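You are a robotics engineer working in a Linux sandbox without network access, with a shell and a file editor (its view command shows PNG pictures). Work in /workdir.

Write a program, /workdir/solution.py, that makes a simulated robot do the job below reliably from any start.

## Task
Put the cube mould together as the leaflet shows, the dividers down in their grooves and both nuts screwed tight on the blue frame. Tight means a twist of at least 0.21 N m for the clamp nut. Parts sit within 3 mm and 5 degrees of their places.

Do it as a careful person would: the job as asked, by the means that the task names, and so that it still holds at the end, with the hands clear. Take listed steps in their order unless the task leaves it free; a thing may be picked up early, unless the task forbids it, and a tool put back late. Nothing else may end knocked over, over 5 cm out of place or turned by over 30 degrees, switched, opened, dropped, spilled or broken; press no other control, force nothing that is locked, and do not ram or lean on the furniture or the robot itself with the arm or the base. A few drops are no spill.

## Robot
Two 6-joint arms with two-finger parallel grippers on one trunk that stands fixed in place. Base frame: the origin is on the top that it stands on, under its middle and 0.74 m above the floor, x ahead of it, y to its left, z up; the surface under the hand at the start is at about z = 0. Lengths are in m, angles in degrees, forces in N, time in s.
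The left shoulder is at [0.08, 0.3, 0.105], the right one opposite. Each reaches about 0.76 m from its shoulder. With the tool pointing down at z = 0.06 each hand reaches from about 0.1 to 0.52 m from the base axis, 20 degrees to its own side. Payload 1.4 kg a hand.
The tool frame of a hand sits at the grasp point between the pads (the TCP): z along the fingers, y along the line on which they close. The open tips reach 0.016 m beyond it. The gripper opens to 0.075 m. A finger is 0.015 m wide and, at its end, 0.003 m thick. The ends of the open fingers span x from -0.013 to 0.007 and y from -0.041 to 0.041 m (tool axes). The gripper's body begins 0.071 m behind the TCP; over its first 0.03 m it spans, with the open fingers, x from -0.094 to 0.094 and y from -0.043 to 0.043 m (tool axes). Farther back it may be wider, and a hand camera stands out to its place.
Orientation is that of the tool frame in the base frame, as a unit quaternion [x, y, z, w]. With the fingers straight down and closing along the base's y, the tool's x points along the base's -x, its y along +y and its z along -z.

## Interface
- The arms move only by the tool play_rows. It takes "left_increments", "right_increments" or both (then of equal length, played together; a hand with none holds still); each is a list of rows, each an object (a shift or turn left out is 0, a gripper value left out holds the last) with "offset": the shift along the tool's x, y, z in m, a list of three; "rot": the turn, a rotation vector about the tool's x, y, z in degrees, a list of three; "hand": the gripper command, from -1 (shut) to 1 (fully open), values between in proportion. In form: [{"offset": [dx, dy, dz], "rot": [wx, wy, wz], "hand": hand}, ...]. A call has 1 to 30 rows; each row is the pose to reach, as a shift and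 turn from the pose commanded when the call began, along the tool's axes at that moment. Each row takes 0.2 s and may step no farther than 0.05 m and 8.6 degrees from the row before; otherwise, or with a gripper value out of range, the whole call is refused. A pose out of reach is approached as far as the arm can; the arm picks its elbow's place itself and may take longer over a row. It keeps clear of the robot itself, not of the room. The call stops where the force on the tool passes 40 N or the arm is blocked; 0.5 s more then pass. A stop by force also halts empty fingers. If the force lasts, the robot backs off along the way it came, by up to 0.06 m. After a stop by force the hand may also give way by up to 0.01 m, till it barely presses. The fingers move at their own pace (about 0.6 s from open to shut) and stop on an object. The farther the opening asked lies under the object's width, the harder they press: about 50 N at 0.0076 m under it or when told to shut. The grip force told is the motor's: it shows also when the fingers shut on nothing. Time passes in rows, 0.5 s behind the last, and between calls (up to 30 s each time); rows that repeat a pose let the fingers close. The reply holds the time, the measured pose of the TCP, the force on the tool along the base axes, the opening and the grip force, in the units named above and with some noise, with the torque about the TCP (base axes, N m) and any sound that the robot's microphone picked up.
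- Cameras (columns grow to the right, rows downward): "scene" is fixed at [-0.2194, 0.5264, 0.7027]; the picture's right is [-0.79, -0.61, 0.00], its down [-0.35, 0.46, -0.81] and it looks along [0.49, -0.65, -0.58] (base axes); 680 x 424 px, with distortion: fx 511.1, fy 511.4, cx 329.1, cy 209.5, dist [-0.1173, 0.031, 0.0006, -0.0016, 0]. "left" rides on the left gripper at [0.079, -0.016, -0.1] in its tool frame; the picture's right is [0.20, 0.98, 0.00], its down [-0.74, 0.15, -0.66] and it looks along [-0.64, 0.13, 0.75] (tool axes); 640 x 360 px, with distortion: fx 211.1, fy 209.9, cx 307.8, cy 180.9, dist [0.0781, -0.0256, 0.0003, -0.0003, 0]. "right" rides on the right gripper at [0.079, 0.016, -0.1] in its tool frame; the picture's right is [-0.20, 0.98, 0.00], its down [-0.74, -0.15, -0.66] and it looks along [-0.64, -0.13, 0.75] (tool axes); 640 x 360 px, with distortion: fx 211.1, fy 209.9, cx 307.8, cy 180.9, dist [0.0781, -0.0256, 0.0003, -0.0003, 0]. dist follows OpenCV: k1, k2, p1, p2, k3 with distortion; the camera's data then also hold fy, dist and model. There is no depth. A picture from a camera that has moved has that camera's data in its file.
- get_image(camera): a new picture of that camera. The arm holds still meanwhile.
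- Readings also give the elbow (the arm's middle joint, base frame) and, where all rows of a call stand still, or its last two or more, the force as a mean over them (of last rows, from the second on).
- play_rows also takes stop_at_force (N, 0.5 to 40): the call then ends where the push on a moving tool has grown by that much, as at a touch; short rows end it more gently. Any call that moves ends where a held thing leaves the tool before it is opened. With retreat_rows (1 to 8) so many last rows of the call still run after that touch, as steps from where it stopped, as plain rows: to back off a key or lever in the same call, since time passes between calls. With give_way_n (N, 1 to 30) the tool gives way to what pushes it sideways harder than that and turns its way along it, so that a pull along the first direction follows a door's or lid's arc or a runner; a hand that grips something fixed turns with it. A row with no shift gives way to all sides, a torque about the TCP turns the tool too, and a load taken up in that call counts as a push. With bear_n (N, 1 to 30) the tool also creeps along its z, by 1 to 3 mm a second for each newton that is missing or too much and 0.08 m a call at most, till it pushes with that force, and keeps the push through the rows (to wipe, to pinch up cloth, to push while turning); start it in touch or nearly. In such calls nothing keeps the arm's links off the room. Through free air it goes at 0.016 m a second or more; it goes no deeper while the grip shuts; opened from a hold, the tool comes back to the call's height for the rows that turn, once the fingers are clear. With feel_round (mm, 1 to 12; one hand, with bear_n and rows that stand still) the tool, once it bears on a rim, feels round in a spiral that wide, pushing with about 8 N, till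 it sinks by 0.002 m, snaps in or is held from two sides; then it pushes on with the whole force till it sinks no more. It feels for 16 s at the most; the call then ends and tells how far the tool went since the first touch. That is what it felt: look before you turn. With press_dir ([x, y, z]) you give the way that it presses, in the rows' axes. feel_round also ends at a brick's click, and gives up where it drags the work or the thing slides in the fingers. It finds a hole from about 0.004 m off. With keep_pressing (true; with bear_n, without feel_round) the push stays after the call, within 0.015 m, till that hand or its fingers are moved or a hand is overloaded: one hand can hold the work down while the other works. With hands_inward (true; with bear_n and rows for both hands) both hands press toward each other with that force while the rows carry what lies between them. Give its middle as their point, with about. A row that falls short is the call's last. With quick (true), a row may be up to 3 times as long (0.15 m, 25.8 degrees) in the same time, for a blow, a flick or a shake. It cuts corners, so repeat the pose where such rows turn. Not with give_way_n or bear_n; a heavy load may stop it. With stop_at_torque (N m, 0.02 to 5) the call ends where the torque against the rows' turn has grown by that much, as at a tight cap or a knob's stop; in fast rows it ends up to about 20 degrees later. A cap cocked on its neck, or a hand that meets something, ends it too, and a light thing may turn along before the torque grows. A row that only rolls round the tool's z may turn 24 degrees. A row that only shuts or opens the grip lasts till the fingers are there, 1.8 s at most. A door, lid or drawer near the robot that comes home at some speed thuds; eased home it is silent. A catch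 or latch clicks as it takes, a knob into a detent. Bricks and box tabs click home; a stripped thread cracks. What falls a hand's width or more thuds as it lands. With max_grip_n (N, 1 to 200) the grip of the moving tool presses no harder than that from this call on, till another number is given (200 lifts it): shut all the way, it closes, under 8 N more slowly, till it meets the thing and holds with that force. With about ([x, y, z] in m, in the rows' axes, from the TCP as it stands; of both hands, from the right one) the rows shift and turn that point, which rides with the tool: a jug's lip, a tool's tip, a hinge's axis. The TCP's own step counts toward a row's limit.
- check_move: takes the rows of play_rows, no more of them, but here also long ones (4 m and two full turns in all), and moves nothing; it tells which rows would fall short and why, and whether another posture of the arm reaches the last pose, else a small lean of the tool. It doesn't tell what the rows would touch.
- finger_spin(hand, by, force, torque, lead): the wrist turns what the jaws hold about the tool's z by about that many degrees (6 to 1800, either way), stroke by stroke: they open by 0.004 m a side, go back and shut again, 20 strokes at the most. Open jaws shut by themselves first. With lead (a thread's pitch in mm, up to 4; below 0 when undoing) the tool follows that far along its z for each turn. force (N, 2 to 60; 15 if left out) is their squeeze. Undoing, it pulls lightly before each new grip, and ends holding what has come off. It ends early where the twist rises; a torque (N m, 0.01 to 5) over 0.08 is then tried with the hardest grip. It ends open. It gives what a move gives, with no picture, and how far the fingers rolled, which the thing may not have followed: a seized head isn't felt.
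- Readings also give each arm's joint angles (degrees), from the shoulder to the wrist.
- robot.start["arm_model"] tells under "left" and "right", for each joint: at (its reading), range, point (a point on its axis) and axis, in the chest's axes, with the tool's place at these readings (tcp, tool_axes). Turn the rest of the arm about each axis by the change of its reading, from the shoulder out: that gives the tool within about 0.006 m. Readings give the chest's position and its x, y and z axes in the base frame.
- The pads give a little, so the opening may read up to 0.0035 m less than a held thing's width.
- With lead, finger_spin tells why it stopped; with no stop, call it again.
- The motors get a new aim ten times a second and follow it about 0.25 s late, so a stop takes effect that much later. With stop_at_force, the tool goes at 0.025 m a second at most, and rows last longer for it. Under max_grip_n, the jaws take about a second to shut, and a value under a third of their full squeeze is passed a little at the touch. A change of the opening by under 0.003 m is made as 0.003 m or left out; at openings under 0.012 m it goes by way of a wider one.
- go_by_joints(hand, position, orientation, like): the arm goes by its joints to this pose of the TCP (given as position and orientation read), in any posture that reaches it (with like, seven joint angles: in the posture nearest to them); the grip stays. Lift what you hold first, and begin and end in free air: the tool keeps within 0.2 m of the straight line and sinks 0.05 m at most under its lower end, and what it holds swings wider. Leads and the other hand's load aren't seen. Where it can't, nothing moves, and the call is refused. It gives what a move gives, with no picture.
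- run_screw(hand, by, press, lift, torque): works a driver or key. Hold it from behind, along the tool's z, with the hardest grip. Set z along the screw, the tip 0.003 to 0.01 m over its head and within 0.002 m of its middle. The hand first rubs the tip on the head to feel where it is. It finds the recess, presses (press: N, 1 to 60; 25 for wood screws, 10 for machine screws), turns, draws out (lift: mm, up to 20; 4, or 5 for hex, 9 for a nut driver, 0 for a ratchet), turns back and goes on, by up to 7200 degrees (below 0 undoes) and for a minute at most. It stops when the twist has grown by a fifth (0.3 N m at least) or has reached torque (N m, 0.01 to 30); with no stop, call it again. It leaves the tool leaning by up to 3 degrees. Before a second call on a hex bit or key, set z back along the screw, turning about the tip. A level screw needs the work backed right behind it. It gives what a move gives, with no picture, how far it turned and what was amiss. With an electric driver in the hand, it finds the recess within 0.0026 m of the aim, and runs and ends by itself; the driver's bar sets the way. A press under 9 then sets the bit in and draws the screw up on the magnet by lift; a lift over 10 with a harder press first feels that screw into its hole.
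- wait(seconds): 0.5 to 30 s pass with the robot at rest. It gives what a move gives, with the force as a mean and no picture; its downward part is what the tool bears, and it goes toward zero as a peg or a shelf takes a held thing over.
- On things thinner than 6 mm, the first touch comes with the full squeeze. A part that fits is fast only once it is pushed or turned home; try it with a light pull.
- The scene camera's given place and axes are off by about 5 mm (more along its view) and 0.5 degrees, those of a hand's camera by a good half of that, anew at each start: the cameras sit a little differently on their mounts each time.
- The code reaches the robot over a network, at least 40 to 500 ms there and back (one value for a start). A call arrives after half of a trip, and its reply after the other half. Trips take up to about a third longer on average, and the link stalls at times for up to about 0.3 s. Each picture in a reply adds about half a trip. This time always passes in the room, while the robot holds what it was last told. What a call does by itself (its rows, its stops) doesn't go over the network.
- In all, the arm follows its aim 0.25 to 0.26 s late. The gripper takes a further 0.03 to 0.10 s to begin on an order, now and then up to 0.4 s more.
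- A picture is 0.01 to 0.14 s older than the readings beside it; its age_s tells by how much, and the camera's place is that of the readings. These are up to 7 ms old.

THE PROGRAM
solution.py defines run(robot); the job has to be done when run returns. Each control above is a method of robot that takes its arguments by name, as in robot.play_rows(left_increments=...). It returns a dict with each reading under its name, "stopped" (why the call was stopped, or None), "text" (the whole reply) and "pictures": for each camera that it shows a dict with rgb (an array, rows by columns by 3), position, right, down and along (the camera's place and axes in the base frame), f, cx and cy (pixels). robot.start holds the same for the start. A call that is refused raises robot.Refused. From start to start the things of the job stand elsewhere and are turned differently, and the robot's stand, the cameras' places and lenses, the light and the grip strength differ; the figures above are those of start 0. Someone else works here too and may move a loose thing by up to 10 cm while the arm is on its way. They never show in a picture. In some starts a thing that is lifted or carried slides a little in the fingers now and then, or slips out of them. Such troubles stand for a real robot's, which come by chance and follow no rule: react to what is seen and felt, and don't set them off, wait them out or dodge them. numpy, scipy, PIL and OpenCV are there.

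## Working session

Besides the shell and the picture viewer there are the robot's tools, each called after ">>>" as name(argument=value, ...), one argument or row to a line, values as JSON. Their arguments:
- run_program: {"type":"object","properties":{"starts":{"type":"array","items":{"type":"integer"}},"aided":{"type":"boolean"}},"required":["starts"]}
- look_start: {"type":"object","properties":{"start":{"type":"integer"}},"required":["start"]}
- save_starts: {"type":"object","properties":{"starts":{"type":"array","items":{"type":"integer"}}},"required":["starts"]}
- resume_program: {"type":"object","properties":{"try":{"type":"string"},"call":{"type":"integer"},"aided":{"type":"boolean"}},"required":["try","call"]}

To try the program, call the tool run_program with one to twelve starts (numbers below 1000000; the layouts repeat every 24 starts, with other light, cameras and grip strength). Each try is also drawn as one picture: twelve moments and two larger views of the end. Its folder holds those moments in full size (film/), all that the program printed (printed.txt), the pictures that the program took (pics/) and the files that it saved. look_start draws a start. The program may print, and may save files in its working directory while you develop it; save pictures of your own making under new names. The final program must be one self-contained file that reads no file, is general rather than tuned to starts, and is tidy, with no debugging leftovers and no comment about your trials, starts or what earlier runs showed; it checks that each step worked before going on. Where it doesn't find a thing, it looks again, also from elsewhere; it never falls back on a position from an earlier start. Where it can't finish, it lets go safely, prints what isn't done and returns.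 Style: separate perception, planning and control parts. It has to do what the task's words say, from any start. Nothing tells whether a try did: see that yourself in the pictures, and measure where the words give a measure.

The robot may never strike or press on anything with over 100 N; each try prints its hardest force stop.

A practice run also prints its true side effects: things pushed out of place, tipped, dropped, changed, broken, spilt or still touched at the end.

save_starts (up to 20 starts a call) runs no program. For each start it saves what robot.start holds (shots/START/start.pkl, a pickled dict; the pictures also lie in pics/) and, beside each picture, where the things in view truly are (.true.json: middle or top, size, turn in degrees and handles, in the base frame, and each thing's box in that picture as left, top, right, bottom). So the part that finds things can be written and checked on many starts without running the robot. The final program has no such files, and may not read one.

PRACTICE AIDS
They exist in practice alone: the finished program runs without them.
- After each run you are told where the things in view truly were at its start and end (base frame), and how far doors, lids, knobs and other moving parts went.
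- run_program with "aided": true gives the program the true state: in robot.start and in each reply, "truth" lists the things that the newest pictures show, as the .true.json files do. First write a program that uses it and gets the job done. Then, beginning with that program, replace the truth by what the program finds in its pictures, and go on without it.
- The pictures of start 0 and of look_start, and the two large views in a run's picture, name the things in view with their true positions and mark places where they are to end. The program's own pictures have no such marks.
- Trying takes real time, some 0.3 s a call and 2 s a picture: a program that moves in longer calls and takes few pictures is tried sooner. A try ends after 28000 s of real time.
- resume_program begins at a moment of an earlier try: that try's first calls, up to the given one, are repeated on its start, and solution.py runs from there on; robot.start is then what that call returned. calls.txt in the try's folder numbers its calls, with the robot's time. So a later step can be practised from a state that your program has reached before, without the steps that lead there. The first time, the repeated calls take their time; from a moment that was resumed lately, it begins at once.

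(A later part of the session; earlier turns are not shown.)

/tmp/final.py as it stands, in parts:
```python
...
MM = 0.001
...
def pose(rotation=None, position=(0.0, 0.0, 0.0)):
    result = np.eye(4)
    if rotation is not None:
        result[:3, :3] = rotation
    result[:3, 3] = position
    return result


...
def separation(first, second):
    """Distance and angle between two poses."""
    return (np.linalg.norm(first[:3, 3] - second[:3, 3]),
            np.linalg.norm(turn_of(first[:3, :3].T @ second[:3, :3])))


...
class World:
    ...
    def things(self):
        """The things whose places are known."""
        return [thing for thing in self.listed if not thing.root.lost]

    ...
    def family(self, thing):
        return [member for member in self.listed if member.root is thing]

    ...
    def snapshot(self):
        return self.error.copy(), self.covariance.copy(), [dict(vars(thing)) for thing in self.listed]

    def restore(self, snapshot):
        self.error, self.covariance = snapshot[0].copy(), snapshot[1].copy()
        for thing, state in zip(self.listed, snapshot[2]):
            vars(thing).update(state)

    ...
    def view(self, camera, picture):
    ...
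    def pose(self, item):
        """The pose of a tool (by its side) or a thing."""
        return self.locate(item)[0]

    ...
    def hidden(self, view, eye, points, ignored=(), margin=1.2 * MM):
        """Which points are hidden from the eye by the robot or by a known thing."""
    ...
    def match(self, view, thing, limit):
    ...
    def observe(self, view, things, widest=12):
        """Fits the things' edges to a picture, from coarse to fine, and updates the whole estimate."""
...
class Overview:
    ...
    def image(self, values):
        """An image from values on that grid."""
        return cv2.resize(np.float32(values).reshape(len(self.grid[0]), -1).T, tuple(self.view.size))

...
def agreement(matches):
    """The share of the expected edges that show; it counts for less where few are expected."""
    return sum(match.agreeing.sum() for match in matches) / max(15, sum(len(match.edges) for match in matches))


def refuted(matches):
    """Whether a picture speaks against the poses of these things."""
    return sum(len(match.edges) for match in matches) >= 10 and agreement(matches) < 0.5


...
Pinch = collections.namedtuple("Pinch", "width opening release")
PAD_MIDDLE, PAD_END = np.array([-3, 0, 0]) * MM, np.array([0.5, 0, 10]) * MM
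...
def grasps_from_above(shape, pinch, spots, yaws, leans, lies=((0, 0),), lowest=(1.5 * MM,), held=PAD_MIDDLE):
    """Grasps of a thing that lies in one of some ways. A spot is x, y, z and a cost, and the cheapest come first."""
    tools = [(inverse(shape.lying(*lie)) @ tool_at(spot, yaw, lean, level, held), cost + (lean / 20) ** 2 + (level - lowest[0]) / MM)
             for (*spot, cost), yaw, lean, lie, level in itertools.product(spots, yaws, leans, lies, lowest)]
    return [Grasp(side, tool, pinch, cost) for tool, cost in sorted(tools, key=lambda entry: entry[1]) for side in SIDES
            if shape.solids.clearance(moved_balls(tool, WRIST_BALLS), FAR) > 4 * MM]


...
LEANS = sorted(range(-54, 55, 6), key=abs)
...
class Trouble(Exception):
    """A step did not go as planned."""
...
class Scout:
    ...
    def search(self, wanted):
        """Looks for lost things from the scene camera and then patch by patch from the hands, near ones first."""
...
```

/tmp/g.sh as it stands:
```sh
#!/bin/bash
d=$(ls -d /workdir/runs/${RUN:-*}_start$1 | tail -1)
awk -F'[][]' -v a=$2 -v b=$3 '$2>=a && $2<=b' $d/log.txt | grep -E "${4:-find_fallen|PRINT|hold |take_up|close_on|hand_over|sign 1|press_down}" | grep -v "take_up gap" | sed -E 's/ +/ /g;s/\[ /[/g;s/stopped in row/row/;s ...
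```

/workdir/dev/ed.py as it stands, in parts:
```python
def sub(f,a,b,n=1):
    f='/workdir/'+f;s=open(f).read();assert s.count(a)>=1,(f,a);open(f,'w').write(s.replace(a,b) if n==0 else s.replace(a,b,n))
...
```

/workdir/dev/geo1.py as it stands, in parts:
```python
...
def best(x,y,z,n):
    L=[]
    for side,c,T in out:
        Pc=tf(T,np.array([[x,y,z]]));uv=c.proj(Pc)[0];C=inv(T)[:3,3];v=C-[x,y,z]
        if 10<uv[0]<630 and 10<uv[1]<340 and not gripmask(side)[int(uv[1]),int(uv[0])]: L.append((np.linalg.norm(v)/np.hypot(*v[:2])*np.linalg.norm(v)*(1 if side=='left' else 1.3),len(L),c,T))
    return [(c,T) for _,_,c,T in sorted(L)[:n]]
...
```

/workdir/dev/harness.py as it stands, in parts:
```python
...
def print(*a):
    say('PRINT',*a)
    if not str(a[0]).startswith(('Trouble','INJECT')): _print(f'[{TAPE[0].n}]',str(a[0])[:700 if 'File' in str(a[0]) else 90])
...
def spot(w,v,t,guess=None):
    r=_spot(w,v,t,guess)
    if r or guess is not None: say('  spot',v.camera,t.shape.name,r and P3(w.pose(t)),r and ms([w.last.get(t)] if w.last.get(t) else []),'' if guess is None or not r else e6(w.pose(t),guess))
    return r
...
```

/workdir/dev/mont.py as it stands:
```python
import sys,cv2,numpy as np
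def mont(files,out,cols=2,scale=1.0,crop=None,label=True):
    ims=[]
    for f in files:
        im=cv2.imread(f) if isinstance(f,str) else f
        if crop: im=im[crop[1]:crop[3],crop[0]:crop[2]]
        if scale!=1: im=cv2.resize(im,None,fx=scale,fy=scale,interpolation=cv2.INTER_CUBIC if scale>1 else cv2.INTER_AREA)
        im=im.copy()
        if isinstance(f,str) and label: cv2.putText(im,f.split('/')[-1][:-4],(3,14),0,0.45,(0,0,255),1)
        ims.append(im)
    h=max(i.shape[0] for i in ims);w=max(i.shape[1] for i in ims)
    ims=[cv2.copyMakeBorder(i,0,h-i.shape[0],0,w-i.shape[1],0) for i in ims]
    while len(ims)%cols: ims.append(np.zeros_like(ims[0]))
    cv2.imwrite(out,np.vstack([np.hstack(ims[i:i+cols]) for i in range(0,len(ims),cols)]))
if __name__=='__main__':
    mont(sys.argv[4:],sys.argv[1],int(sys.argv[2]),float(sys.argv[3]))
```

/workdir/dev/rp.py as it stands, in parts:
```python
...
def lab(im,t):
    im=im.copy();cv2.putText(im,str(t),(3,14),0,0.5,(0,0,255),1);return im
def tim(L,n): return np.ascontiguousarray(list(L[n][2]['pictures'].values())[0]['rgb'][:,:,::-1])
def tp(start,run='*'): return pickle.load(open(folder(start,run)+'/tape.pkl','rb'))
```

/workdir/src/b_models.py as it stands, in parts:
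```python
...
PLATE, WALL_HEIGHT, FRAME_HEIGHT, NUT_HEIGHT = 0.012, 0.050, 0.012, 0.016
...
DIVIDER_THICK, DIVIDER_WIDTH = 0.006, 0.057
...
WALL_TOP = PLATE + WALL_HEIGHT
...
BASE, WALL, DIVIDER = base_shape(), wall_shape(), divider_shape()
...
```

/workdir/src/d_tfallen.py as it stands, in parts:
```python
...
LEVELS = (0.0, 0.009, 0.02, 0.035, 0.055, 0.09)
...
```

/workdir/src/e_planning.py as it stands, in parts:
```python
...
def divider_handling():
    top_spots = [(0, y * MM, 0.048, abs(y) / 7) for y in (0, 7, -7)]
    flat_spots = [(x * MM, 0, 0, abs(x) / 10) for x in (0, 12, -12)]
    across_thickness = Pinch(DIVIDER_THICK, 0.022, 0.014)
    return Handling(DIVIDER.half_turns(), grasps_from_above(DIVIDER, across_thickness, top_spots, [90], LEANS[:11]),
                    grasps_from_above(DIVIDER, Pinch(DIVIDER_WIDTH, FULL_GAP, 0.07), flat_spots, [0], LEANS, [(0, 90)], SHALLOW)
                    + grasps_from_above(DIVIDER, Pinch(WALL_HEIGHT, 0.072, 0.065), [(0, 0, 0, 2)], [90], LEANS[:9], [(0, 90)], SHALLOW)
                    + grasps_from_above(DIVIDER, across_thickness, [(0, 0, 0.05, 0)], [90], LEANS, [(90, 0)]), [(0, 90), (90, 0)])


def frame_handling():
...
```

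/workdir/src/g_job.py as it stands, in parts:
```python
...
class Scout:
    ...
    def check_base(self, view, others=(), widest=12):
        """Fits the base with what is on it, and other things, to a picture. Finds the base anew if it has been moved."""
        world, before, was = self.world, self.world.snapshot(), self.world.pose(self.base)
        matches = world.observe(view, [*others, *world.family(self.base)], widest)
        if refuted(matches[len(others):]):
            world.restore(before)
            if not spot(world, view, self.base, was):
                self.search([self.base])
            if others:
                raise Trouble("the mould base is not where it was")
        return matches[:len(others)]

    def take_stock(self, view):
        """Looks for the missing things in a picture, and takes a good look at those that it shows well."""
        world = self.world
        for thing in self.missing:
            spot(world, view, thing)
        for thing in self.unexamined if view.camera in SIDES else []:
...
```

```bash
cd /workdir; cat src/d_search.py src/d_tfallen.py; cat dev/rp.py | head -70
```

```text
# ======================================================================================
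# Perception: finding things on the table
# ======================================================================================

CELL = 4 * MM
WOOD, DARK, LIGHT, BLUE, BRASS = 1, 2, 4, 8, 16
COLOURS = {BASE: DARK, FRAME: BLUE, HOLDER: DARK, WALL: LIGHT, NUT: DARK, DIVIDER: BRASS}
TABLE_X, TABLE_Y = np.arange(-0.24, 1.0, CELL), np.arange(-0.92, 0.88, CELL)
GOOD_SCORE = 0.45
TWO_WAYS = (WALL, BASE, HOLDER)
Fit = collections.namedtuple("Fit", "merit score share place snapshot")


def lattice(xs, ys):
    return np.stack(np.meshgrid(xs, ys, indexing="ij"), axis=-1).reshape(-1, 2)


def some(points, count):
    return points[np.random.default_rng(0).permutation(len(points))[:count]]


PATCHES = np.array([middle + lattice(*[np.linspace(-0.08, 0.08, 5)] * 2)
                    for middle in lattice(np.arange(0.06, 0.75, 0.11), np.arange(-0.66, 0.67, 0.11))
                    if min(np.linalg.norm(middle - FOOT[side][:2]) for side in SIDES) < 0.68])


class Probes:
    """Points (x, y) at which certain colours should show.

    They lie at a height. Probes beside a thing face outward, and lie on the table where they face the eye.
    """

    def __init__(self, points, height, colours, outward=None):
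        self.points, self.height, self.colours, self.outward = points, height, colours, outward


class Pattern:
    """How a thing on the table looks: probes on it, and probes on the bare table round it."""

    def __init__(self, yaws, on, around):
        self.yaws, self.parts = np.array(yaws) * DEG, (on, around)


@functools.cache
def standing_pattern(shape, load_colours):
    """The pattern of a thing that stands on the table, with things of these colours on it."""
    bodies = sorted(shape.solids.bodies, key=lambda body: -body[:, 2].max())
    corners = np.vstack(bodies)
    low, high = corners.min(0) - 0.014, corners.max(0) + 0.014
    points = lattice(np.arange(low[0], high[0], 2 * MM), np.arange(low[1], high[1], 2 * MM))
    (outside, tops, edge_tops, facing) = np.full(len(points), np.inf), *np.zeros((3, len(points)))
    for body in bodies:
        sides = ConvexHull(body[:, :2]).equations
        distances = points @ sides[:, :2].T + sides[:, 2]
        distance, top = distances.max(1), round(body[:, 2].max(), 3)
        tops[(distance < max(-4.5 * MM, 0.6 * distance.min())) & (outside > 0)] = top
        nearer = distance < outside - 1e-6
        edge_tops[nearer] = top
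        facing[nearer] = (np.arctan2(sides[:, 1], sides[:, 0]) / (45 * DEG)).round()[distances.argmax(1)][nearer] % 8
        outside = np.minimum(outside, distance)
    inner, ring = some(np.flatnonzero(tops), 60), some(np.flatnonzero((outside > 5 * MM) & (outside < 12 * MM)), 60)
    on = [Probes(points[inner[tops[inner] == top]], top, COLOURS[shape] | load_colours) for top in set(tops[inner])]
    around = [Probes(points[ring[(edge_tops[ring] == top) & (facing[ring] == way)]], top, WOOD | load_colours,
                     way * 45 * DEG) for top, way in set(zip(edge_tops[ring], facing[ring]))]
    return Pattern([0] if shape is NUT else range(0, 180, 3), on, around)


@functools.cache
def leaflet_pattern():
    def row(xs, up, colours):
        points = apply(BOARD, [(x, up, 0) for x in xs])
        return Probes(points[:, :2], points[0, 2], colours)
    across, picture = np.linspace(-0.2, 0.2, 11), np.linspace(0.07, 0.185, 10)
    paper = [row(across, 0.01, LIGHT), row(across[[0, 1, 2, 3, 5, 6, 10]], 0.128, LIGHT), row(across[6:], 0.275, LIGHT)]
    ink = [row(picture, 0.042, DARK | BLUE), row(picture, 0.08, DARK | BLUE),
           row(np.linspace(-0.06, 0.03, 8), 0.07, DARK | BLUE), row(np.linspace(-0.175, -0.115, 5), 0.185, DARK)]
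    return Pattern(range(0, 360, 3), paper + ink, [Probes(lattice(across, (-0.108, -0.118)), 0.0, WOOD)])


class Overview:
    """A picture laid out over the table, without the parts that the robot and the known things hide."""

    def __init__(self, world, view):
        self.view, self.eye, self.maps = view, world.locate_camera(view)[0], {}
        colours = cv2.GaussianBlur(view.colours, (0, 0), 0.6)
        light = colours.mean(2)
        cool = (colours[..., 2] - colours[..., 0]) / (light + 0.05)
        self.kinds = np.select([cool > 0.8, cool < -0.3, light < 0.36, cool < 0.18, light < 0.7],
                               [BLUE, BRASS, DARK, WOOD, DARK], LIGHT)
        self.grid = [(np.arange(size // 3) + 0.5) * size / (size // 3) - 0.5 for size in view.size]
        self.rays = view.rays(lattice(*self.grid)) @ self.eye[:3, :3].T
        hidden = world.hidden(view, self.eye, self.spots(0.0), margin=3 * MM)
        self.clear = self.image(~hidden & (-unit(self.rays)[:, 2] > 0.25))

    def spots(self, height):
        """Where the rays of a grid of pixels meet a level plane."""
        return self.eye[:3, 3] + self.rays * (self.eye[2, 3] - height) / np.maximum(-self.rays[:, 2:], 0.05)

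    def image(self, values):
        """An image from values on that grid."""
        return cv2.resize(np.float32(values).reshape(len(self.grid[0]), -1).T, tuple(self.view.size))

    def sample(self, image, cells, height=0.0):
        """What an image holds at these cells (rows, columns, x and y) of a level plane."""
        points = np.c_[cells.reshape(-1, 2), np.full(cells.size // 2, height)]
        pixels = self.view.project(apply(inverse(self.eye), points)).astype(np.float32)
        return cv2.remap(image, pixels.reshape(cells.shape), None, cv2.INTER_LINEAR)

    def shows(self, patches):
        """Which patches of the table show almost whole, and from near enough."""
        if not len(patches):
            return np.zeros(0, bool)
        near = np.linalg.norm(patches.mean(1) - self.eye[:2, 3], axis=1) < 0.0022 * self.view.focal[0]
        return near & (self.sample(self.clear, patches).mean(1) > 0.85)

    def evidence(self, height, colours, outward=None):
        """A map of the table: 1 where these colours show, negative where others do, and 0 where nothing does."""
        key = height, colours, outward
        if key not in self.maps and outward is None:
            image = np.where(self.kinds & colours, 1, -1.5).astype(np.float32) * self.clear
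            self.maps[key] = self.sample(image, lattice(TABLE_X, TABLE_Y).reshape(len(TABLE_X), -1, 2), height)
        elif key not in self.maps:
            x, y = np.cos(outward * DEG), np.sin(outward * DEG)
            beyond = (TABLE_X[:, None] - self.eye[0, 3]) * x + (TABLE_Y - self.eye[1, 3]) * y > 0
            self.maps[key] = np.where(beyond, self.evidence(height, colours), self.evidence(0.0, colours))
        return self.maps[key]

    def places(self, pattern, count=3):
        """The scores and the poses at which a pattern fits best."""
        border = int(max(np.hypot(*probes.points.T).max() for part in pattern.parts for probes in part) / CELL) + 2
        rows, columns = len(TABLE_X) - 2 * border, len(TABLE_Y) - 2 * border
        best, yaws = np.zeros((2, rows, columns), np.float32)
        for yaw in pattern.yaws:
            score = np.ones_like(best)
            for part in pattern.parts:
                total = np.zeros_like(best)
                for probes in part:
                    outward = None if probes.outward is None else round((probes.outward + yaw) / DEG / 15) % 24 * 15
                    evidence = self.evidence(probes.height, probes.colours, outward)
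                    for row, column in (probes.points @ turn(Z * yaw)[:2, :2].T / CELL).round().astype(int) + border:
                        total += evidence[row:row + rows, column:column + columns]
                score *= np.maximum(total, 0) / sum(len(probes.points) for probes in part)
            yaws[score > best] = yaw
            best = np.maximum(best, score)
        for _ in range(count):
            row, column = np.unravel_index(best.argmax(), best.shape)
            if best[row, column] < GOOD_SCORE ** 2:
                break
            yield (np.sqrt(best[row, column]),
                   flat_pose(TABLE_X[row + border], TABLE_Y[column + border], yaws[row, column]))
            best[max(row - 3, 0):row + 4, max(column - 3, 0):column + 4] = 0


def find_table(world, view):
    """The pose of the table's top: the rectangle that covers most of the wood in a picture, and little else."""
    cells, step, half = lattice(TABLE_X[::2], TABLE_Y[::2]), 0.01, 1.4
    evidence = np.maximum(Overview(world, view).evidence(0.0, WOOD)[::2, ::2].ravel(), -0.5)
    size, fits = tuple(round(length / step) for length in TABLE_SIZE[::-1]), []
    for yaw in np.arange(-90, 90) * DEG:
        turned = cells @ turn(Z * yaw)[:2, :2]
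        sums = np.histogram2d(*turned.T, round(2 * half / step), [(-half, half)] * 2, weights=evidence)[0]
        sums = cv2.boxFilter(sums, -1, size, normalize=False, borderType=cv2.BORDER_CONSTANT)
        x, y = np.array(np.unravel_index(sums.argmax(), sums.shape)) * step - half
        fits.append((sums.max(), flat_pose(0, 0, yaw) @ flat_pose(x, y, 0)))
    return max(fits, key=lambda fit: fit[0])[1]


def pattern_of(world, thing):
    if thing.shape is LEAFLET:
        return leaflet_pattern()
    return standing_pattern(thing.shape, sum({COLOURS[member.shape] for member in world.family(thing)[1:]}))


def agreement(matches):
    """The share of the expected edges that show; it counts for less where few are expected."""
    return sum(match.agreeing.sum() for match in matches) / max(15, sum(len(match.edges) for match in matches))


def refuted(matches):
    """Whether a picture speaks against the poses of these things."""
    return sum(len(match.edges) for match in matches) >= 10 and agreement(matches) < 0.5


def well_seen(world, view, thing):
    """Whether a picture shows most of a thing, from near."""
    eye, points = world.locate_camera(view)[0], apply(world.pose(thing), some(thing.shape.edges[:, :3], 60))
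    shown = view.contains(view.project(apply(inverse(eye), points))) & ~world.hidden(view, eye, points, world.family(thing))
    sight = eye[:3, 3] - points.mean(0)
    if thing.shape is LEAFLET:
        return shown.mean() > 0.7
    return shown.mean() > 0.85 and np.linalg.norm(sight) < 0.36 and unit(sight)[2] > 0.6


def spot(world, view, thing, guess=None):
    """Looks for a thing on the table in one picture, also near a guessed pose. Tells whether it was found."""
    thing.lost = True
    overview, before = Overview(world, view), world.snapshot()
    places = [(score, place, 0.0) for score, place in overview.places(pattern_of(world, thing))]
    if guess is not None:
        period = DEG if thing.shape is NUT else 2 * np.pi if thing.shape is LEAFLET else np.pi
        places = [(score, spun(place, period * round((yaw_of(guess) - yaw_of(place)) / period)), bonus)
                  for score, place, bonus in places] + [(0.72, guess, 0.04)]

    def tried(score, place, bonus):
        world.restore(before)
        world.put(thing, None, place, resting(40, 0.1 if thing.shape is NUT else 15))
        pixel = np.linalg.norm(overview.eye[:3, 3] - place[:3, 3]) / view.focal[0]
        share = agreement(world.observe(view, world.family(thing), np.clip(0.014 / pixel, 7, 22)))
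        return Fit(share + bonus + 0.1 * score, score, share, world.pose(thing), world.snapshot())
    ways = range(1 + (thing.shape in TWO_WAYS))
    fits = [tried(score, spun(place, np.pi * way), bonus - 0.02 * way) for score, place, bonus in places for way in ways]
    best = max(fits, default=None, key=lambda fit: fit.merit * (fit.score * fit.share > 0.3))
    if best and thing.shape is WALL and best.share < 0.85:
        fits += [tried(best.score, best.place @ flat_pose(shift, 0, np.pi * way), -0.01 - 0.02 * way)
                 for shift in (-0.012, -0.006, 0.006, 0.012) for way in ways]
    fits = [fit for fit in fits if fit.score * fit.share > 0.45]
    world.restore(max(fits, key=lambda fit: fit.merit).snapshot if fits else before)
    return not thing.lost


# ======================================================================================
# Perception: the thing in a hand
# ======================================================================================

SLIDES = [spread((x, 0, z), (0, angle, 0)) for x in (0, -9, 9) for z in (0, 7) for angle in (0, -11, 11, -24, 24)]


def fit_load(world, view, thing, sigma):
    """Fits a thing in a hand to that hand's picture, and tells whether it shows there.

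    The thing may have slid by about sigma, but this is only believed if the picture clearly calls for it.
    """
    before, slots = world.snapshot(), world.slots[thing]
    best, chosen = 0.6, None
    for slide in SLIDES:
        world.restore(before)
        world.error[slots] += slide
        world.loosen(thing, sigma)
        matches = world.observe(view, [thing], 22)
        if not slide.any() and not refuted(matches):
            change, block = world.error[slots] - before[0][slots], np.ix_(slots, slots)
            if change @ np.linalg.solve(world.covariance[block] + before[1][block], change) < 6:
                world.restore(before)
                world.loosen(thing, sigma / 10)
                world.observe(view, [thing], 22)
            return True
        if agreement(matches) > best:
            best, chosen = agreement(matches), world.snapshot()
    world.restore(chosen or before)
    return chosen is not None
# ======================================================================================
# Perception: a thing that has fallen and may lie in any way
# ======================================================================================

LEVELS = (0.0, 0.009, 0.02, 0.035, 0.055, 0.09)
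DIRECTIONS = unit(np.random.default_rng(0).normal(size=(400, 3)))
# Each round of the search: poses kept, steps, tries in a step, longest move, points on the thing, blur.
ROUNDS = ((120, 10, 6, 0.014, 100, 2.5), (30, 15, 10, 0.007, 250, 1.5), (8, 25, 16, 0.003, 700, 0.7))


@functools.cache
def skin(shape, count):
    """Points spread evenly over a thing, their normals as long as their areas, and the DIRECTIONS they show from."""
    hulls = [ConvexHull(body) for body in shape.solids.bodies]
    corners = np.vstack([hull.points[hull.simplices] for hull in hulls])
    areas = np.linalg.norm(np.cross(corners[:, 1] - corners[:, 0], corners[:, 2] - corners[:, 0]), axis=1) / 2
    marks = (np.arange(count) + 0.5) / count * areas.sum()
    faces = np.searchsorted(areas.cumsum(), marks)
    out, across = np.sqrt((areas.cumsum()[faces] - marks) / areas[faces]), np.arange(count) * 0.618034 % 1
    points = np.einsum("ni,nij->nj", np.c_[1 - out, out * (1 - across), out * across], corners[faces])
    normals = np.vstack([hull.equations[:, :3] for hull in hulls])[faces]
    shown = np.array([~shape.solids.hide(points + normals * 0.1 * MM, direction, 0.0) for direction in DIRECTIONS])
    return points, normals * areas.sum() / count, shown


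class Sight(Overview):
    """What one picture tells of a thing near a place.

    There are two images of signs, for the faces that mirror the ceiling and for the others. A sign is
    positive where such a face would explain what no known thing does, and negative where it cannot be.
    """

    def __init__(self, world, view, thing, place):
        super().__init__(world, view)
        self.shape = shape = thing.shape
        spots, light = self.spots(0.0), view.colours.mean(2)
        unlike = [thing] + [other for other in world.things if COLOURS.get(other.shape, COLOURS[shape]) != COLOURS[shape]]
        near = (world.table.distance(spots) < -0.015) & (np.hypot(*(spots - place).T[:2]) < 0.2 + shape.solids.radius)
        unexplained = self.image(near & ~world.hidden(view, self.eye, spots, unlike, 2.5 * MM))
        upper = lower = np.where(self.kinds & COLOURS[shape], unexplained, view.glare - 1.0)
        if shape is WALL:
            lower = -1.0 * ((self.kinds == WOOD) & (light > 0.8))
        if shape is NUT:
            dark, shade = np.float32(self.kinds == DARK), np.log(light + 0.03)
            shade -= cv2.GaussianBlur(shade * dark, (0, 0), 5) / (cv2.GaussianBlur(dark, (0, 0), 5) + 1e-3)
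            upper, lower = (upper + sign * np.clip(8 * shade, -2, 2) * dark * self.image(near) for sign in (1, -1))
        self.cover = self.image(np.max([np.where(world.hidden(view, self.eye, self.spots(level), [thing]), level, -0.01)
                                        for level in LEVELS], axis=0))
        signs = np.float32(np.dstack([upper, lower]))
        self.blurred = functools.cache(lambda blur: np.dstack([cv2.GaussianBlur(signs, (0, 0), blur), self.cover]))

    def support(self, frames, count, blur):
        """For each pose: the sum of the signs over the pixels that the thing would show in, and their number."""
        points, normals, shown = skin(self.shape, count)
        relative = inverse(self.eye) @ frames
        seen = points @ relative[:, :3, :3].swapaxes(1, 2) + relative[:, None, :3, 3]
        normals = normals @ relative[:, :3, :3].swapaxes(1, 2)
        pixels = self.view.project(seen.reshape(-1, 3)).reshape(len(frames), -1, 2).astype(np.float32)
        upper, lower, cover = cv2.remap(self.blurred(blur), pixels, None, cv2.INTER_LINEAR,
                                        borderValue=(0, 0, 1)).transpose(2, 0, 1)
        up, slant = self.eye[2, :3], -np.einsum("fni,fni->fn", seen, normals)
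        towards = -np.einsum("fi,fij->fj", seen.mean(1), relative[:, :3, :3])
        areas = np.maximum(slant, 0) / np.maximum(seen[..., 2], 0.05) ** 3 * self.view.focal.prod()
        areas *= shown[(towards @ DIRECTIONS.T).argmax(1)] & (seen @ up + self.eye[2, 3] > cover)
        skyward = seen @ up + 2 * slant * (normals @ up) / (normals[0, 0] @ normals[0, 0]) > 0
        if self.shape is NUT:
            skyward &= np.hypot(*points.T[:2]) > STUD_RADIUS
        return np.array([(areas * np.where(skyward, upper, lower)).sum(1), areas.sum(1)])

    def guesses(self, random, count):
        """Poses that put some point of the thing on a positive sign; half of them lie square to the table."""
        rows, columns = np.nonzero((self.blurred(2.5)[..., :2].max(2) > 0.4) & (self.cover < LEVELS[-2]))
        if not len(rows):
            return np.zeros((0, 4, 4))
        rays = self.view.rays(random.choice(np.c_[columns, rows], count)) @ self.eye[:3, :3].T
        spots = self.eye[:3, 3] + rays * (0.07 * random.random((count, 1)) ** 2 - self.eye[2, 3]) / rays[:, 2:]
        tilts = Rotation.create_group("O")[random.integers(0, 24, count)]
        tilts = Rotation.from_rotvec(random.normal(0, 0.4, (count, 3)) * random.integers(0, 2, (count, 1))) * tilts
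        frames = np.tile(np.eye(4), (count, 1, 1))
        frames[:, :3, :3] = (Rotation.from_rotvec(np.outer(random.uniform(-np.pi, np.pi, count), Z)) * tilts).as_matrix()
        frames[:, :3, 3] = spots - np.einsum("nij,nj->ni", frames[:, :3, :3], random.choice(skin(self.shape, 100)[0], count))
        return frames


def above_table(shape, frames):
    frames[:, 2, 3] -= np.minimum((frames[:, 2, :3] @ shape.solids.corners.T).min(1) + frames[:, 2, 3], 0)
    return frames


def jiggled(shape, frames, longest, random):
    """The poses, each moved a little along or about some of the thing's own axes."""
    moves = random.normal(size=(len(frames), 6)) * (random.random((len(frames), 6)) < 0.5)
    moves *= longest * random.uniform(0.1, 1, (len(frames), 1)) / 2
    half = shape.solids.high - shape.solids.centre
    steps = np.tile(np.eye(4), (len(frames), 1, 1))
    steps[:, :3, :3] = Rotation.from_rotvec(1.5 * moves[:, 3:] / np.sqrt(half @ half - half ** 2)).as_matrix()
    steps[:, :3, 3] = moves[:, :3] + shape.solids.centre - steps[:, :3, :3] @ shape.solids.centre
    return above_table(shape, frames @ steps)


def squared(shape, frame):
    """The pose tilted so that its steepest axis is upright."""
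    steepest = frame[:3, np.abs(frame[2, :3]).argmax()]
    tilt = Rotation.align_vectors(Z * np.sign(steepest[2]), steepest)[0].as_rotvec()
    return nudge(np.r_[0, 0, 0, tilt], apply(frame, shape.solids.centre)) @ frame


def rested(world, shape, frame):
    """The pose moved a little up or down till it just rests on something, and how far it then is from resting."""
    blockers = [(thing.shape.solids, inverse(world.pose(thing))) for thing in world.things]

    def misfit(height):
        rows = moved_balls(raised(frame, height), shape.balls)
        return abs(min(rows[:, 2].min(), *(solids.clearance(moved_balls(local, rows), FAR) for solids, local in blockers)))
    height = min(np.arange(-4, 4.1, 0.5) * MM, key=lambda height: misfit(height) + 0.3 * abs(height))
    return raised(frame, height), misfit(height) + 0.3 * abs(height)


def mean_sign(sights, frame):
    """How far the pictures speak for a pose (positive) or against it (negative)."""
    signs, area = sum(sight.support(frame[None], *ROUNDS[-1][-2:])[:, 0] for sight in sights)
    return signs / max(area, 500)


def find_fallen(world, sights):
    """The pose that best explains the pictures, or None if none does so well. A square lie is the likelier."""
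    if len(sights) < 2:
        return None
    shape, random = sights[0].shape, np.random.default_rng(0)
    frames = above_table(shape, np.vstack([np.eye(4)[None]] + [sight.guesses(random, 3000) for sight in sights]))
    for kept, steps, tries, longest, *detail in ROUNDS:
        def rate(poses):
            square = np.abs(poses[:, 2, :3]).max(1) > np.cos(0.5 * DEG)
            prior = 1 + square * (0.2 if shape is NUT else 0.02) - 0.08 * (shape is WALL) * (poses[:, 2, 2] < -0.7)
            return prior * sum(sight.support(poses, *detail)[0] for sight in sights)
        frames = frames[np.argsort(-rate(frames))[:kept]]
        best = [frame @ flip for frame in frames[:kept // 4] for flip in shape.half_turns()]
        frames = above_table(shape, np.vstack([frames, best, [squared(shape, frame) for frame in best]]))
        for _ in range(steps):
            trials = jiggled(shape, np.repeat(frames, tries, axis=0), longest, random).reshape(-1, tries, 4, 4)
            trials[:, 0] = frames
            frames = trials[np.arange(len(frames)), rate(trials.reshape(-1, 4, 4)).reshape(-1, tries).argmax(1)]
    rests, misfits = zip(*(rested(world, shape, frame) for frame in frames))
    best = np.argmax(rate(frames) * (1 - np.minimum(misfits, 0.006) / 0.04))
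    return rests[best] if mean_sign(sights, frames[best]) > (0.85 if shape is NUT else 0.22) else None
"""replays a try with the program it ran; keeps the last fit of each picture"""
import sys,pickle,glob,os,io,contextlib
import numpy as np,cv2
sys.path.insert(0,'/workdir/dev')
from mont import mont
class Stop(BaseException): pass
class Rp:
    class Refused(Exception): pass
    def __init__(s,L,upto): s.L,s.n,s.upto,s.start=L,0,upto,L[0][2]
    def __getattr__(s,name):
        def call(**kw):
            if s.n>=s.upto or s.n+1>=len(s.L): raise Stop()
            s.n+=1;e=s.L[s.n]
            if e[0]!=name: print('DIVERGED',s.n);raise Stop()
            if isinstance(e[2],tuple): raise s.Refused(e[2][1])
            return e[2]
        return call
def folder(start,run='*'): return sorted(glob.glob(f'/workdir/runs/{run}_start{start}'))[-1]
def rp(start,upto=10**6,run='*',keep=(),hook=None):
    d=folder(start,run);L=pickle.load(open(d+'/tape.pkl','rb'));os.chdir('/tmp')
    ns={};exec(compile(open(d+'/solution.py').read(),d+'/solution.py','exec'),ns)
    R=Rp(L,upto);fits={};jobs=[];ns['Tape'].dump=lambda s:0;ns['_print']=lambda *a:0
    ob=ns['World'].observe
    def obs(s,v,things,*a,**k):
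        M=ob(s,v,things,*a,**k)
        if R.n in keep: fits.setdefault(R.n,[]).append((v,M))
        return M
    ns['World'].observe=obs
    ini=ns['Job'].__init__
    def init(s,r): jobs.append(s);ini(s,r)
    ns['Job'].__init__=init
    if hook: hook(ns,R)
    try: ns['run'](R)
    except Stop: pass
    return ns,jobs[0],fits,L
def draw(view,matches,k=2,crop=None):
    im=(np.clip(view.colours*(190,158,108)/255,0,1)**0.8*255).astype(np.uint8)[:,:,::-1]
    im=cv2.resize(im,None,fx=k,fy=k,interpolation=cv2.INTER_CUBIC);allp=[]
    for m in matches:
        if not len(m.edges): continue
        px=m.found-m.normals*np.where(np.isfinite(m.misses),m.misses,0)[:,None]
        for p,ok in zip(px,m.agreeing):
            if np.abs(p).max()<2000: cv2.circle(im,(int(((p[0]+.5)*k-.5)*16),int(((p[1]+.5)*k-.5)*16)),12,(0,255,0) if ok else (0,0,255),-1,cv2.LINE_AA,4)
        allp.append(px)
    if crop is not None:
        if len(crop)==2:
            c=np.median(allp[0],0) if allp else view.size/2
            x0=int(np.clip(c[0]-crop[0]/2,0,view.size[0]-crop[0]));y0=int(np.clip(c[1]-crop[1]/2,0,view.size[1]-crop[1]));crop=(x0,y0,x0+crop[0],y0+crop[1])
        im=im[int(crop[1]*k):int(crop[3]*k),int(crop[0]*k):int(crop[2]*k)]
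    return np.ascontiguousarray(im)
def lab(im,t):
    im=im.copy();cv2.putText(im,str(t),(3,14),0,0.5,(0,0,255),1);return im
def tim(L,n): return np.ascontiguousarray(list(L[n][2]['pictures'].values())[0]['rgb'][:,:,::-1])
def tp(start,run='*'): return pickle.load(open(folder(start,run)+'/tape.pkl','rb'))
```

```bash
cd /workdir; export OMP_NUM_THREADS=1; cat > /tmp/tr.py <<'E'
import sys;sys.path.insert(0,'/workdir/dev')
from rp import *
import os
L=tp(int(sys.argv[1]),os.environ.get('RUN','*'));last={}
for n,e in enumerate(L):
    if isinstance(e[2],dict) and e[2].get('truth'):
        for u in e[2]['truth']:
            if sys.argv[2] in u['name']:
                v=np.r_[np.array(u['centre'])*1000,u.get('turn',u.get('yaw',0)) or 0]
                if u['name'] not in last or np.abs(v-last[u['name']]).max()>2.1:
                    print(n,u['name'],v.round(0));last[u['name']]=v
E
RUN=026 python3 /tmp/tr.py 130 base | head -20; python3 - <<'E'
import sys;sys.path.insert(0,'/workdir/dev')
from rp import *
L=tp(130,'026');print(L[0][2]['truth'][0])
E
```

```text
0 mould base [295. -58.  47.  72.]
240 mould base [301. -43.  47.  71.]
{'name': 'mould base', 'centre': [0.295, -0.058, 0.047], 'size': [0.274, 0.116, 0.094], 'yaw': 72.0, 'tilt': 0, 'foot_top_z': [0.0, 0.094]}
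```

```bash
cd /workdir; python3 - <<'E'
import glob,re,numpy as np
A=[]
for d in sorted(glob.glob('runs/02[2-6]_*')):
    try: L=open(d+'/log.txt').read().split('\n')
    except: continue
    for l in L:
        if 'check_base' in l:
            m=re.findall(r'(\w+):(\d+)/(\d+)',l)
            i=[k for k,x in enumerate(m) if x[0]=='base']
            if not i: continue
            m=m[i[0]:]
            a=sum(int(x[1]) for x in m);n=sum(int(x[2]) for x in m)
            if n>=10: A.append((a/max(n,15),n,d[5:],l[:6]))
a=np.array([x[0] for x in A if '026_start130' not in x[2]]);print(len(a),np.histogram(a,[0,.5,.6,.7,.75,.8,.85,.9,.95,1.01])[0])
print([(round(x[0],2),)+x[1:] for x in A if x[0]<0.8 and '026_start130' not in x[2]][:40])
E
```

```text
1694 [   2    5   19   29   73   83  182  245 1056]
[(0.79, 285, '022_start84', '[401] '), (0.78, 656, '022_start84', '[480] '), (0.73, 451, '022_start84', '[483] '), (0.74, 156, '022_start84', '[504] '), (0.72, 442, '022_start84', '[531] '), (0.75, 155, '022_start84', '[558] '), (0.77, 297, '022_start85', '[409] '), (0.8, 298, '022_start85', '[462] '), (0.8, 339, '022_start85', '[530] '), (0.76, 465, '022_start86', '[333] '), (0.78, 480, '022_start86', '[337] '), (0.78, 268, '022_start86', '[433] '), (0.75, 533, '022_start86', '[450] '), (0.76, 542, '022_start86', '[476] '), (0.74, 542, '022_start86', '[501] '), (0.78, 484, '022_start86', '[605] '), (0.79, 476, '022_start87', '[340] '), (0.79, 526, '022_start87', '[353] '), (0.79, 526, '022_start87', '[353] '), (0.76, 286, '022_start87', '[434] '), (0.77, 298, '022_start87', '[448] '), (0.76, 294, '022_start87', '[475] '), (0.78, 288, '022_start87', '[500] '), (0.77, 286, '022_start87', '[517] '), (0.78, 684, '022_start87', '[523] '), (0.79, 180, '022_start87', '[546] '), (0.76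, 676, '022_start87', '[576] '), (0.75, 454, '022_start88', '[301] '), (0.75, 441, '022_start88', '[306] '), (0.73, 441, '022_start88', '[310] '), (0.77, 501, '022_start88', '[316] '), (0.78, 501, '022_start88', '[316] '), (0.69, 504, '022_start88', '[433] '), (0.7, 497, '022_start88', '[461] '), (0.71, 494, '022_start88', '[486] '), (0.71, 510, '022_start88', '[503] '), (0.79, 572, '022_start88', '[509] '), (0.67, 136, '022_start89', '[24]  '), (0.68, 153, '022_start89', '[26]  '), (0.59, 154, '022_start89', '[278] ')]
```

```bash
cd /workdir; RUN=026 /tmp/g.sh 124 0 900 "find_fallen|PRINT|hold |close_on|hand_over|put_in" | sed -n '1,200p' | grep -n -B3 -A8 -m1 "INJECT divider"; ls runs/026_start124 runs/026_start124/film | head -30; cat /tmp/v.py
```

```text
19-[189] put_in wall [0.2 -0. -0. -0. 0.2 0. ]
20-[189] hold divider right cost 0.1 -> base (0.084,0.000,0.012,0) up [0. 0. 1.]
21-[196] close_on True gap 0.0057 miss [-0.6 -0. -0.5 -0.3 0.1 0.1]
22:[199]  INJECT divider (0.242,-0.127,0.095,160)
23-[201]  the divider is no longer in the hand
24-[210] ff 3 divider [243. -85. 42.] up [-0.26 0.97 -0.04] [[240, -87, 40, 90]]
25-[214] ff 5 divider [242. -87. 37.] up [0.26 0.97 -0. ] [[240, -87, 40, 90]]
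26-[214]  no way was found to bring a divider to its place
27-[222] ff 3 divider [243. -87. 40.] up [-0.24 -0.97 0.02] [[240, -87, 40, 90]]
28-[226] ff 5 divider [243. -86. 40.] up [0.26 0.97 -0.01] [[240, -87, 40, 90]]
29-[226]  no way was found to bring a divider to its place
30-[234] ff 3 divider [242. -85. 41.] up [-0.19 0.98 -0.01] [[240, -87, 40, 90]]
runs/026_start124:
calls.txt
film
film.png
log.txt
pics
printed.txt
solution.py
tape.pkl

runs/026_start124/film:
00_0s.png
01_37s.png
02_78s.png
03_122s.png
04_182s.png
05_288s.png
06_370s.png
07_512s.png
08_740s.png
09_928s.png
10_1108s.png
11_1240s.png
import sys;sys.path.insert(0,'/workdir/dev')
from rp import *
st=int(sys.argv[1]);K=[int(a) for a in sys.argv[4:]];k=float(sys.argv[2]);crop=eval(sys.argv[3])
ns,job,fits,L=rp(st,max(K),keep=K,run=os.environ.get('RUN','*'))
ims=[lab(draw(*fits[n][0],k,crop),n) if n in fits else lab(tim(L,n),n) for n in K]
mont(ims,'/workdir/pics/m.png',2 if len(K)>1 else 1)
```

```bash
cd /workdir; cat > /tmp/raw.py <<'E'
import sys;sys.path.insert(0,'/workdir/dev')
from rp import *
ims=[]
for a in sys.argv[1:]:
    st,n=map(int,a.split(':'));L=tp(st,os.environ.get('RUN','*'))
    while not (isinstance(L[n][2],dict) and L[n][2].get('pictures')): n-=1
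    ims.append(lab(tim(L,n),f'{st}:{n}'))
mont(ims,'/workdir/pics/m.png',2 if len(ims)>1 else 1)
E
RUN=026 /tmp/g.sh 120 0 2000 "find_fallen|PRINT" | tail -12; RUN=026 python3 /tmp/raw.py 124:214 124:212
```

```text
[571] ff 5 none
[577] ff 3 none
[584] ff 3 none
[590] ff 3 none
[597] ff 3 none
[603] ff 3 none
[610] ff 3 none
[617] ff 3 none
[623] ff 3 none
[630] ff 3 none
[630]  Giving up: a nut is not to be seen
[631]  Not done: a nut is not in its place; a nut is not in its place
```

View /workdir/pics/m.png

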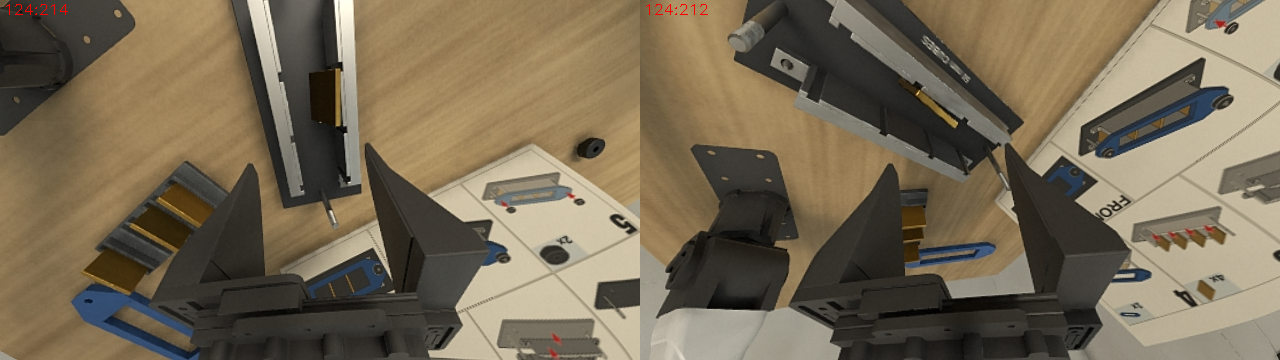

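```bash
cd /workdir; RUN=026 /tmp/g.sh 120 0 2000 "find_fallen|PRINT|sign" | grep -A12 "INJECT nut"; sed -n 1,294p src/b_models.py | grep -n -i -A14 "^def nut\|^NUT\b\|NUT_RADIUS =" | head -60
```

```text
[448]  INJECT nut (0.261,-0.147,0.111,80)
[450]  the nut is no longer in the hand
[460] sign 3 1.07
[460] ff 3 nut [210. -216. 24.] up [-1. 0. 0.01] []
[464] sign 5 0.79
[464] ff 5 none
[470] sign 3 0.78
[470] ff 3 none
[476] sign 3 0.8
[476] ff 3 none
[482] sign 3 0.87
[482] ff 3 nut [401. 25. 10.] up [-0. 0.01 1. ] [[405, 25, 8, 0]]
[488] sign 5 0.57
252:def nut_shape():
253-    """A knurled disc that stands on a narrow hub."""
254-    return Shape("nut", [prism(circle(NUT_RADIUS, corners=12), HUB_HEIGHT, NUT_HEIGHT),
255-                         prism(circle(HUB_RADIUS, corners=8), 0, HUB_HEIGHT)],
256-                 [silhouette(circle(NUT_RADIUS, corners=36), HUB_HEIGHT, NUT_HEIGHT, "black"),
257-                  silhouette(circle(HUB_RADIUS, corners=18), 0, HUB_HEIGHT, "black")])
258-
259-
260-def holder_shape():
261-    plate = rectangle(0.180, 0.076)
262-    ribs = [prism(rectangle(0.018, 0.066, x), SLOT_FLOOR, 0.022) for x in SLOTS]
263-    return Shape("holder", [prism(plate, 0, SLOT_FLOOR)] + ribs, [silhouette(plate, 0, SLOT_FLOOR, "dark", 4 * MM)])
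264-
265-
266-BOARD = pose(turn(X * 59.7 * DEG), (0.0, -0.0965, 0.008))
```

```bash
cd /workdir; RUN=026 python3 /tmp/raw.py 120:456 120:458 120:460 120:464
```

```text
(no output)
```

View /workdir/pics/m.png

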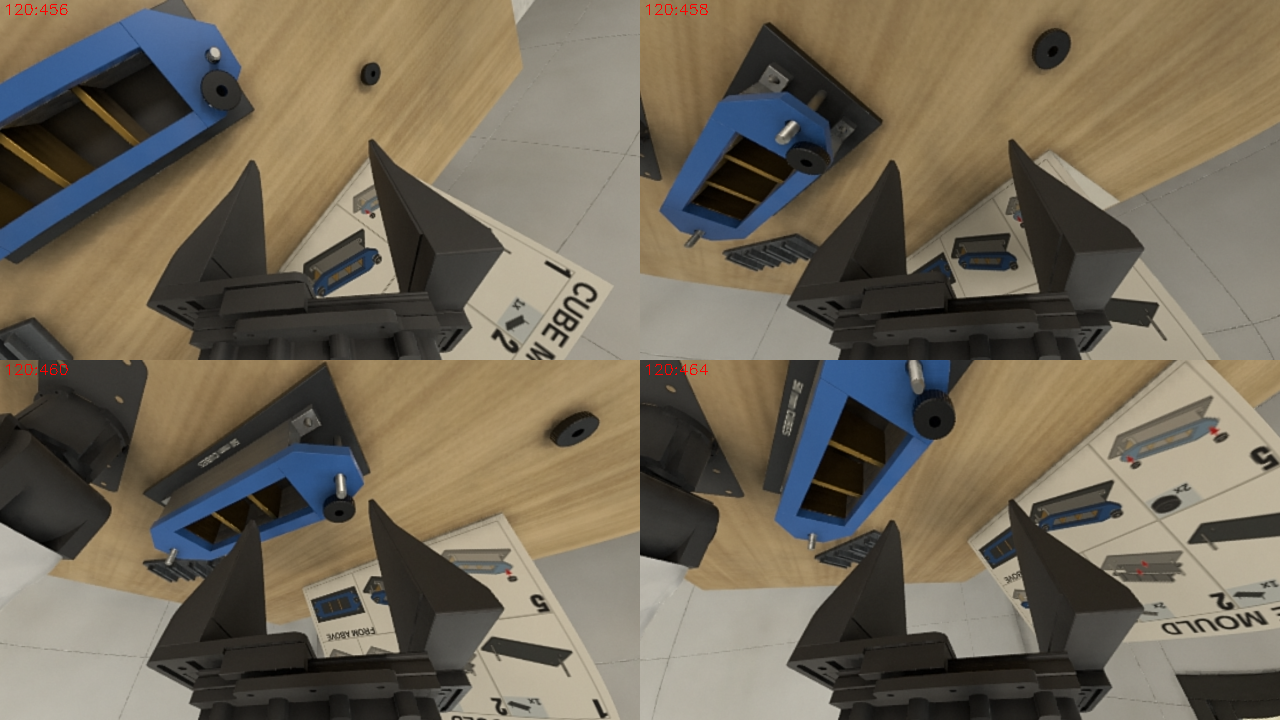

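```bash
cd /workdir; export OMP_NUM_THREADS=1; cat dev/ed.py; cat dev/lr.py; python3 - <<'E'
import sys;sys.path.insert(0,'dev')
from ed import *
sub(G,'''        matches = world.observe(view, [*others, *world.family(self.base)], widest)
        if refuted(matches[len(others):]):
            world.restore(before)
            if not spot(world, view, self.base, was):
                self.search([self.base])
            if others:
                raise Trouble("the mould base is not where it was")
        return matches[:len(others)]
''','''        matches = world.observe(view, [*others, *world.family(self.base)], widest)
        own, fitted = matches[len(others):], world.snapshot()
        if refuted(own, 0.75):
            world.restore(before)
            share = spot(world, view, self.base, was)
            if not refuted(own) and (share < agreement(own) + 0.12 or separation(world.pose(self.base), was)[0] < 3 * MM):
                world.restore(fitted)
                return matches[:len(others)]
            if not share:
                self.search([self.base])
            if others:
                raise Trouble("the mould base is not where it was")
        return matches[:len(others)]
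''')
sub(D,'''def refuted(matches):
    """Whether a picture speaks against the poses of these things."""
    return sum(len(match.edges) for match in matches) >= 10 and agreement(matches) < 0.5
''','''def refuted(matches, least=0.5):
    """Whether a picture speaks against the poses of these things."""
    return sum(len(match.edges) for match in matches) >= 10 and agreement(matches) < least
''')
sub(D,'''also near a guessed pose. Tells whether it was found."""''','''also near a guessed pose.

    Returns the share of its edges that agree, or 0 if it was not found.
    """''')
sub(D,'''    fits = [fit for fit in fits if fit.score * fit.share > 0.45]
    world.restore(max(fits, key=lambda fit: fit.merit).snapshot if fits else before)
    return not thing.lost
''','''    best = max((fit for fit in fits if fit.score * fit.share > 0.45), default=None, key=lambda fit: fit.merit)
    world.restore(best.snapshot if best else before)
    return best.share if best else 0.0
''')
T='/workdir/src/d_tfallen.py'
sub(T,'''        unexplained = self.image(near & ~world.hidden(view, self.eye, spots, unlike, 2.5 * MM))
''','''        above = self.spots(WALL_TOP + 4 * MM)
        on_frame = world.hidden(view, self.eye, above, [thing], 0) & ~world.hidden(view, self.eye, above, unlike, 2.5 * MM)
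        unexplained = self.image(near & (on_frame | ~world.hidden(view, self.eye, spots, unlike, 2.5 * MM)))
''')
sub(T,'''(self.cover < LEVELS[-2]))''','''(self.cover < 0.8 * LEVELS[-1]))''')
sub(T,'''        rays = self.view.rays(random.choice(np.c_[columns, rows], count)) @ self.eye[:3, :3].T
        spots = self.eye[:3, 3] + rays * (0.07 * random.random((count, 1)) ** 2 - self.eye[2, 3]) / rays[:, 2:]
''','''        pixels = random.choice(np.c_[columns, rows], count)
        rays = self.view.rays(pixels) @ self.eye[:3, :3].T
        heights = np.maximum(self.cover[pixels[:, 1], pixels[:, 0]], 0) + 0.07 * random.random(count) ** 2
        spots = self.eye[:3, 3] + rays * ((heights - self.eye[2, 3]) / rays[:, 2])[:, None]
''')
sub(P,'''[90], LEANS, [(90, 0)]), [(0, 90), (90, 0)])''','''[90], LEANS, [(90, 0)])
                    + grasps_from_above(DIVIDER, Pinch(WALL_HEIGHT, 0.062, 0.06), side_spots, [0], LEANS[:11], [(90, 0)], held=PAD_END),
                    [(0, 90), (90, 0)])''')
sub(P,'''    across_thickness = Pinch(DIVIDER_THICK, 0.022, 0.014)
''','''    side_spots = [(x * MM, 0, height * MM, 4 + abs(x) / 2) for x in (0, 3, -3) for height in (45, 51)]
    across_thickness = Pinch(DIVIDER_THICK, 0.022, 0.014)
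''')
E
grep -n "def lying" -A8 src/b_models.py; grep -n "^FINGER\b" -B6 -A6 src/b_models.py
```

```text
def sub(f,a,b,n=1):
    f='/workdir/'+f;s=open(f).read();assert s.count(a)>=1,(f,a);open(f,'w').write(s.replace(a,b) if n==0 else s.replace(a,b,n))
A,B,C,D,P,F,G,H='src/a_geometry.py','src/b_models.py','src/c_perception.py','src/d_search.py','src/e_planning.py','src/f_arm.py','src/g_job.py','dev/harness.py'
"""shows the look_round results of a try: python3 dev/lr.py START [index...]"""
import sys;sys.path.insert(0,'/workdir/dev')
from rp import *
def rounds(st,run='*',upto=10**6):
    out=[]
    def hook(ns,R):
        f=ns['find_fallen']
        def g(w,S):
            F=f(w,S);out.append((R.n,S,F,w.snapshot()));return F
        ns['find_fallen']=g
    ns,job,_,L=rp(st,upto,run=run,hook=hook);return ns,job,out,L
def wire(ns,s,F,size=300,h=None):
    sh=s.shape;h=h or {'divider':60,'nut':30}.get(sh.name,130);k=size/(2*h)
    im=(np.clip(s.view.colours*(190,158,108)/255,0,1)*255).astype(np.uint8)[:,:,::-1];im=cv2.resize(im,None,fx=k,fy=k,interpolation=cv2.INTER_CUBIC)
    if F is None: return cv2.resize(im,(size,size))
    rel=ns['inverse'](s.eye)@F
    for b in sh.solids.bodies:
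        p=s.view.project(ns['apply'](rel,b))
        if np.abs(p).max()<3000: cv2.polylines(im,[cv2.convexHull((((p+.5)*k-.5)*16).astype(np.int32))],True,(0,255,0),1,cv2.LINE_AA,4)
    p=s.view.project(ns['apply'](rel,[sh.solids.centre]))[0].clip(0,640)*k
    return cv2.getRectSubPix(im,(size,size),tuple(p.astype(float)))
if __name__=='__main__':
    ims=[]
    for a in sys.argv[1:]:
        st,*ix=a.split(':');ns,job,out,L=rounds(int(st),os.environ.get('RUN','*'),max(map(int,ix)) + 1 if ix else 10**6)
        for n,S,F,_ in out:
            if not ix or str(n) in ix: ims+=[lab(wire(ns,s,F),f'{st}:{n}') for s in (S+S)[:3]]
    mont(ims,'/workdir/pics/m.png',3 if len(ims)<7 else 6)
179:    def lying(self, roll, pitch):
180-        """The pose in which the thing lies on the table at the origin, turned by these degrees about x or y."""
181-        rotation = turn(np.array([roll, pitch, 0]) * DEG)
182-        return pose(rotation, -rotation @ self.solids.centre * (1, 1, 0) - Z * (self.solids.corners @ rotation[2]).min())
183-
184-    def ground_point(self, frame):
185-        """The point of the table under the middle of the thing at this pose."""
186-        return apply(frame, self.solids.centre) * (1, 1, 0)
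187-
60-
61-def finger_slices(*slices):
62-    """Corners of a finger from its cross sections: height, rear edge and thickness in mm."""
63-    return np.array([(x, y, z) for z, rear, thick in slices for x in (rear, 7) for y in (0, thick)]) * MM
64-
65-
66:FINGER = Solids([finger_slices((16, -6, 2.7), (1, -18.5, 5.5), (-11, -29, 7.7)),
67-                 finger_slices((-11, -29, 7.7), (-52, -68, 25.5)),
68-                 finger_slices((-52, -68, 25.5), (-70, -94, 25.5))])
69-PALM = Solids([prism(rectangle(0.102, 0.096, -0.043), -0.1, -0.064)])
70-
71-
72-def finger_poses(gap):Traceback (most recent call last):
  File "<stdin>", line 44, in <module>
  File "/workdir/dev/ed.py", line 2, in sub
    f='/workdir/'+f;s=open(f).read();assert s.count(a)>=1,(f,a);open(f,'w').write(s.replace(a,b) if n==0 else s.replace(a,b,n))
                      ~~~~^^^
FileNotFoundError: [Errno 2] No such file or directory: '/workdir//workdir/src/d_tfallen.py'
```

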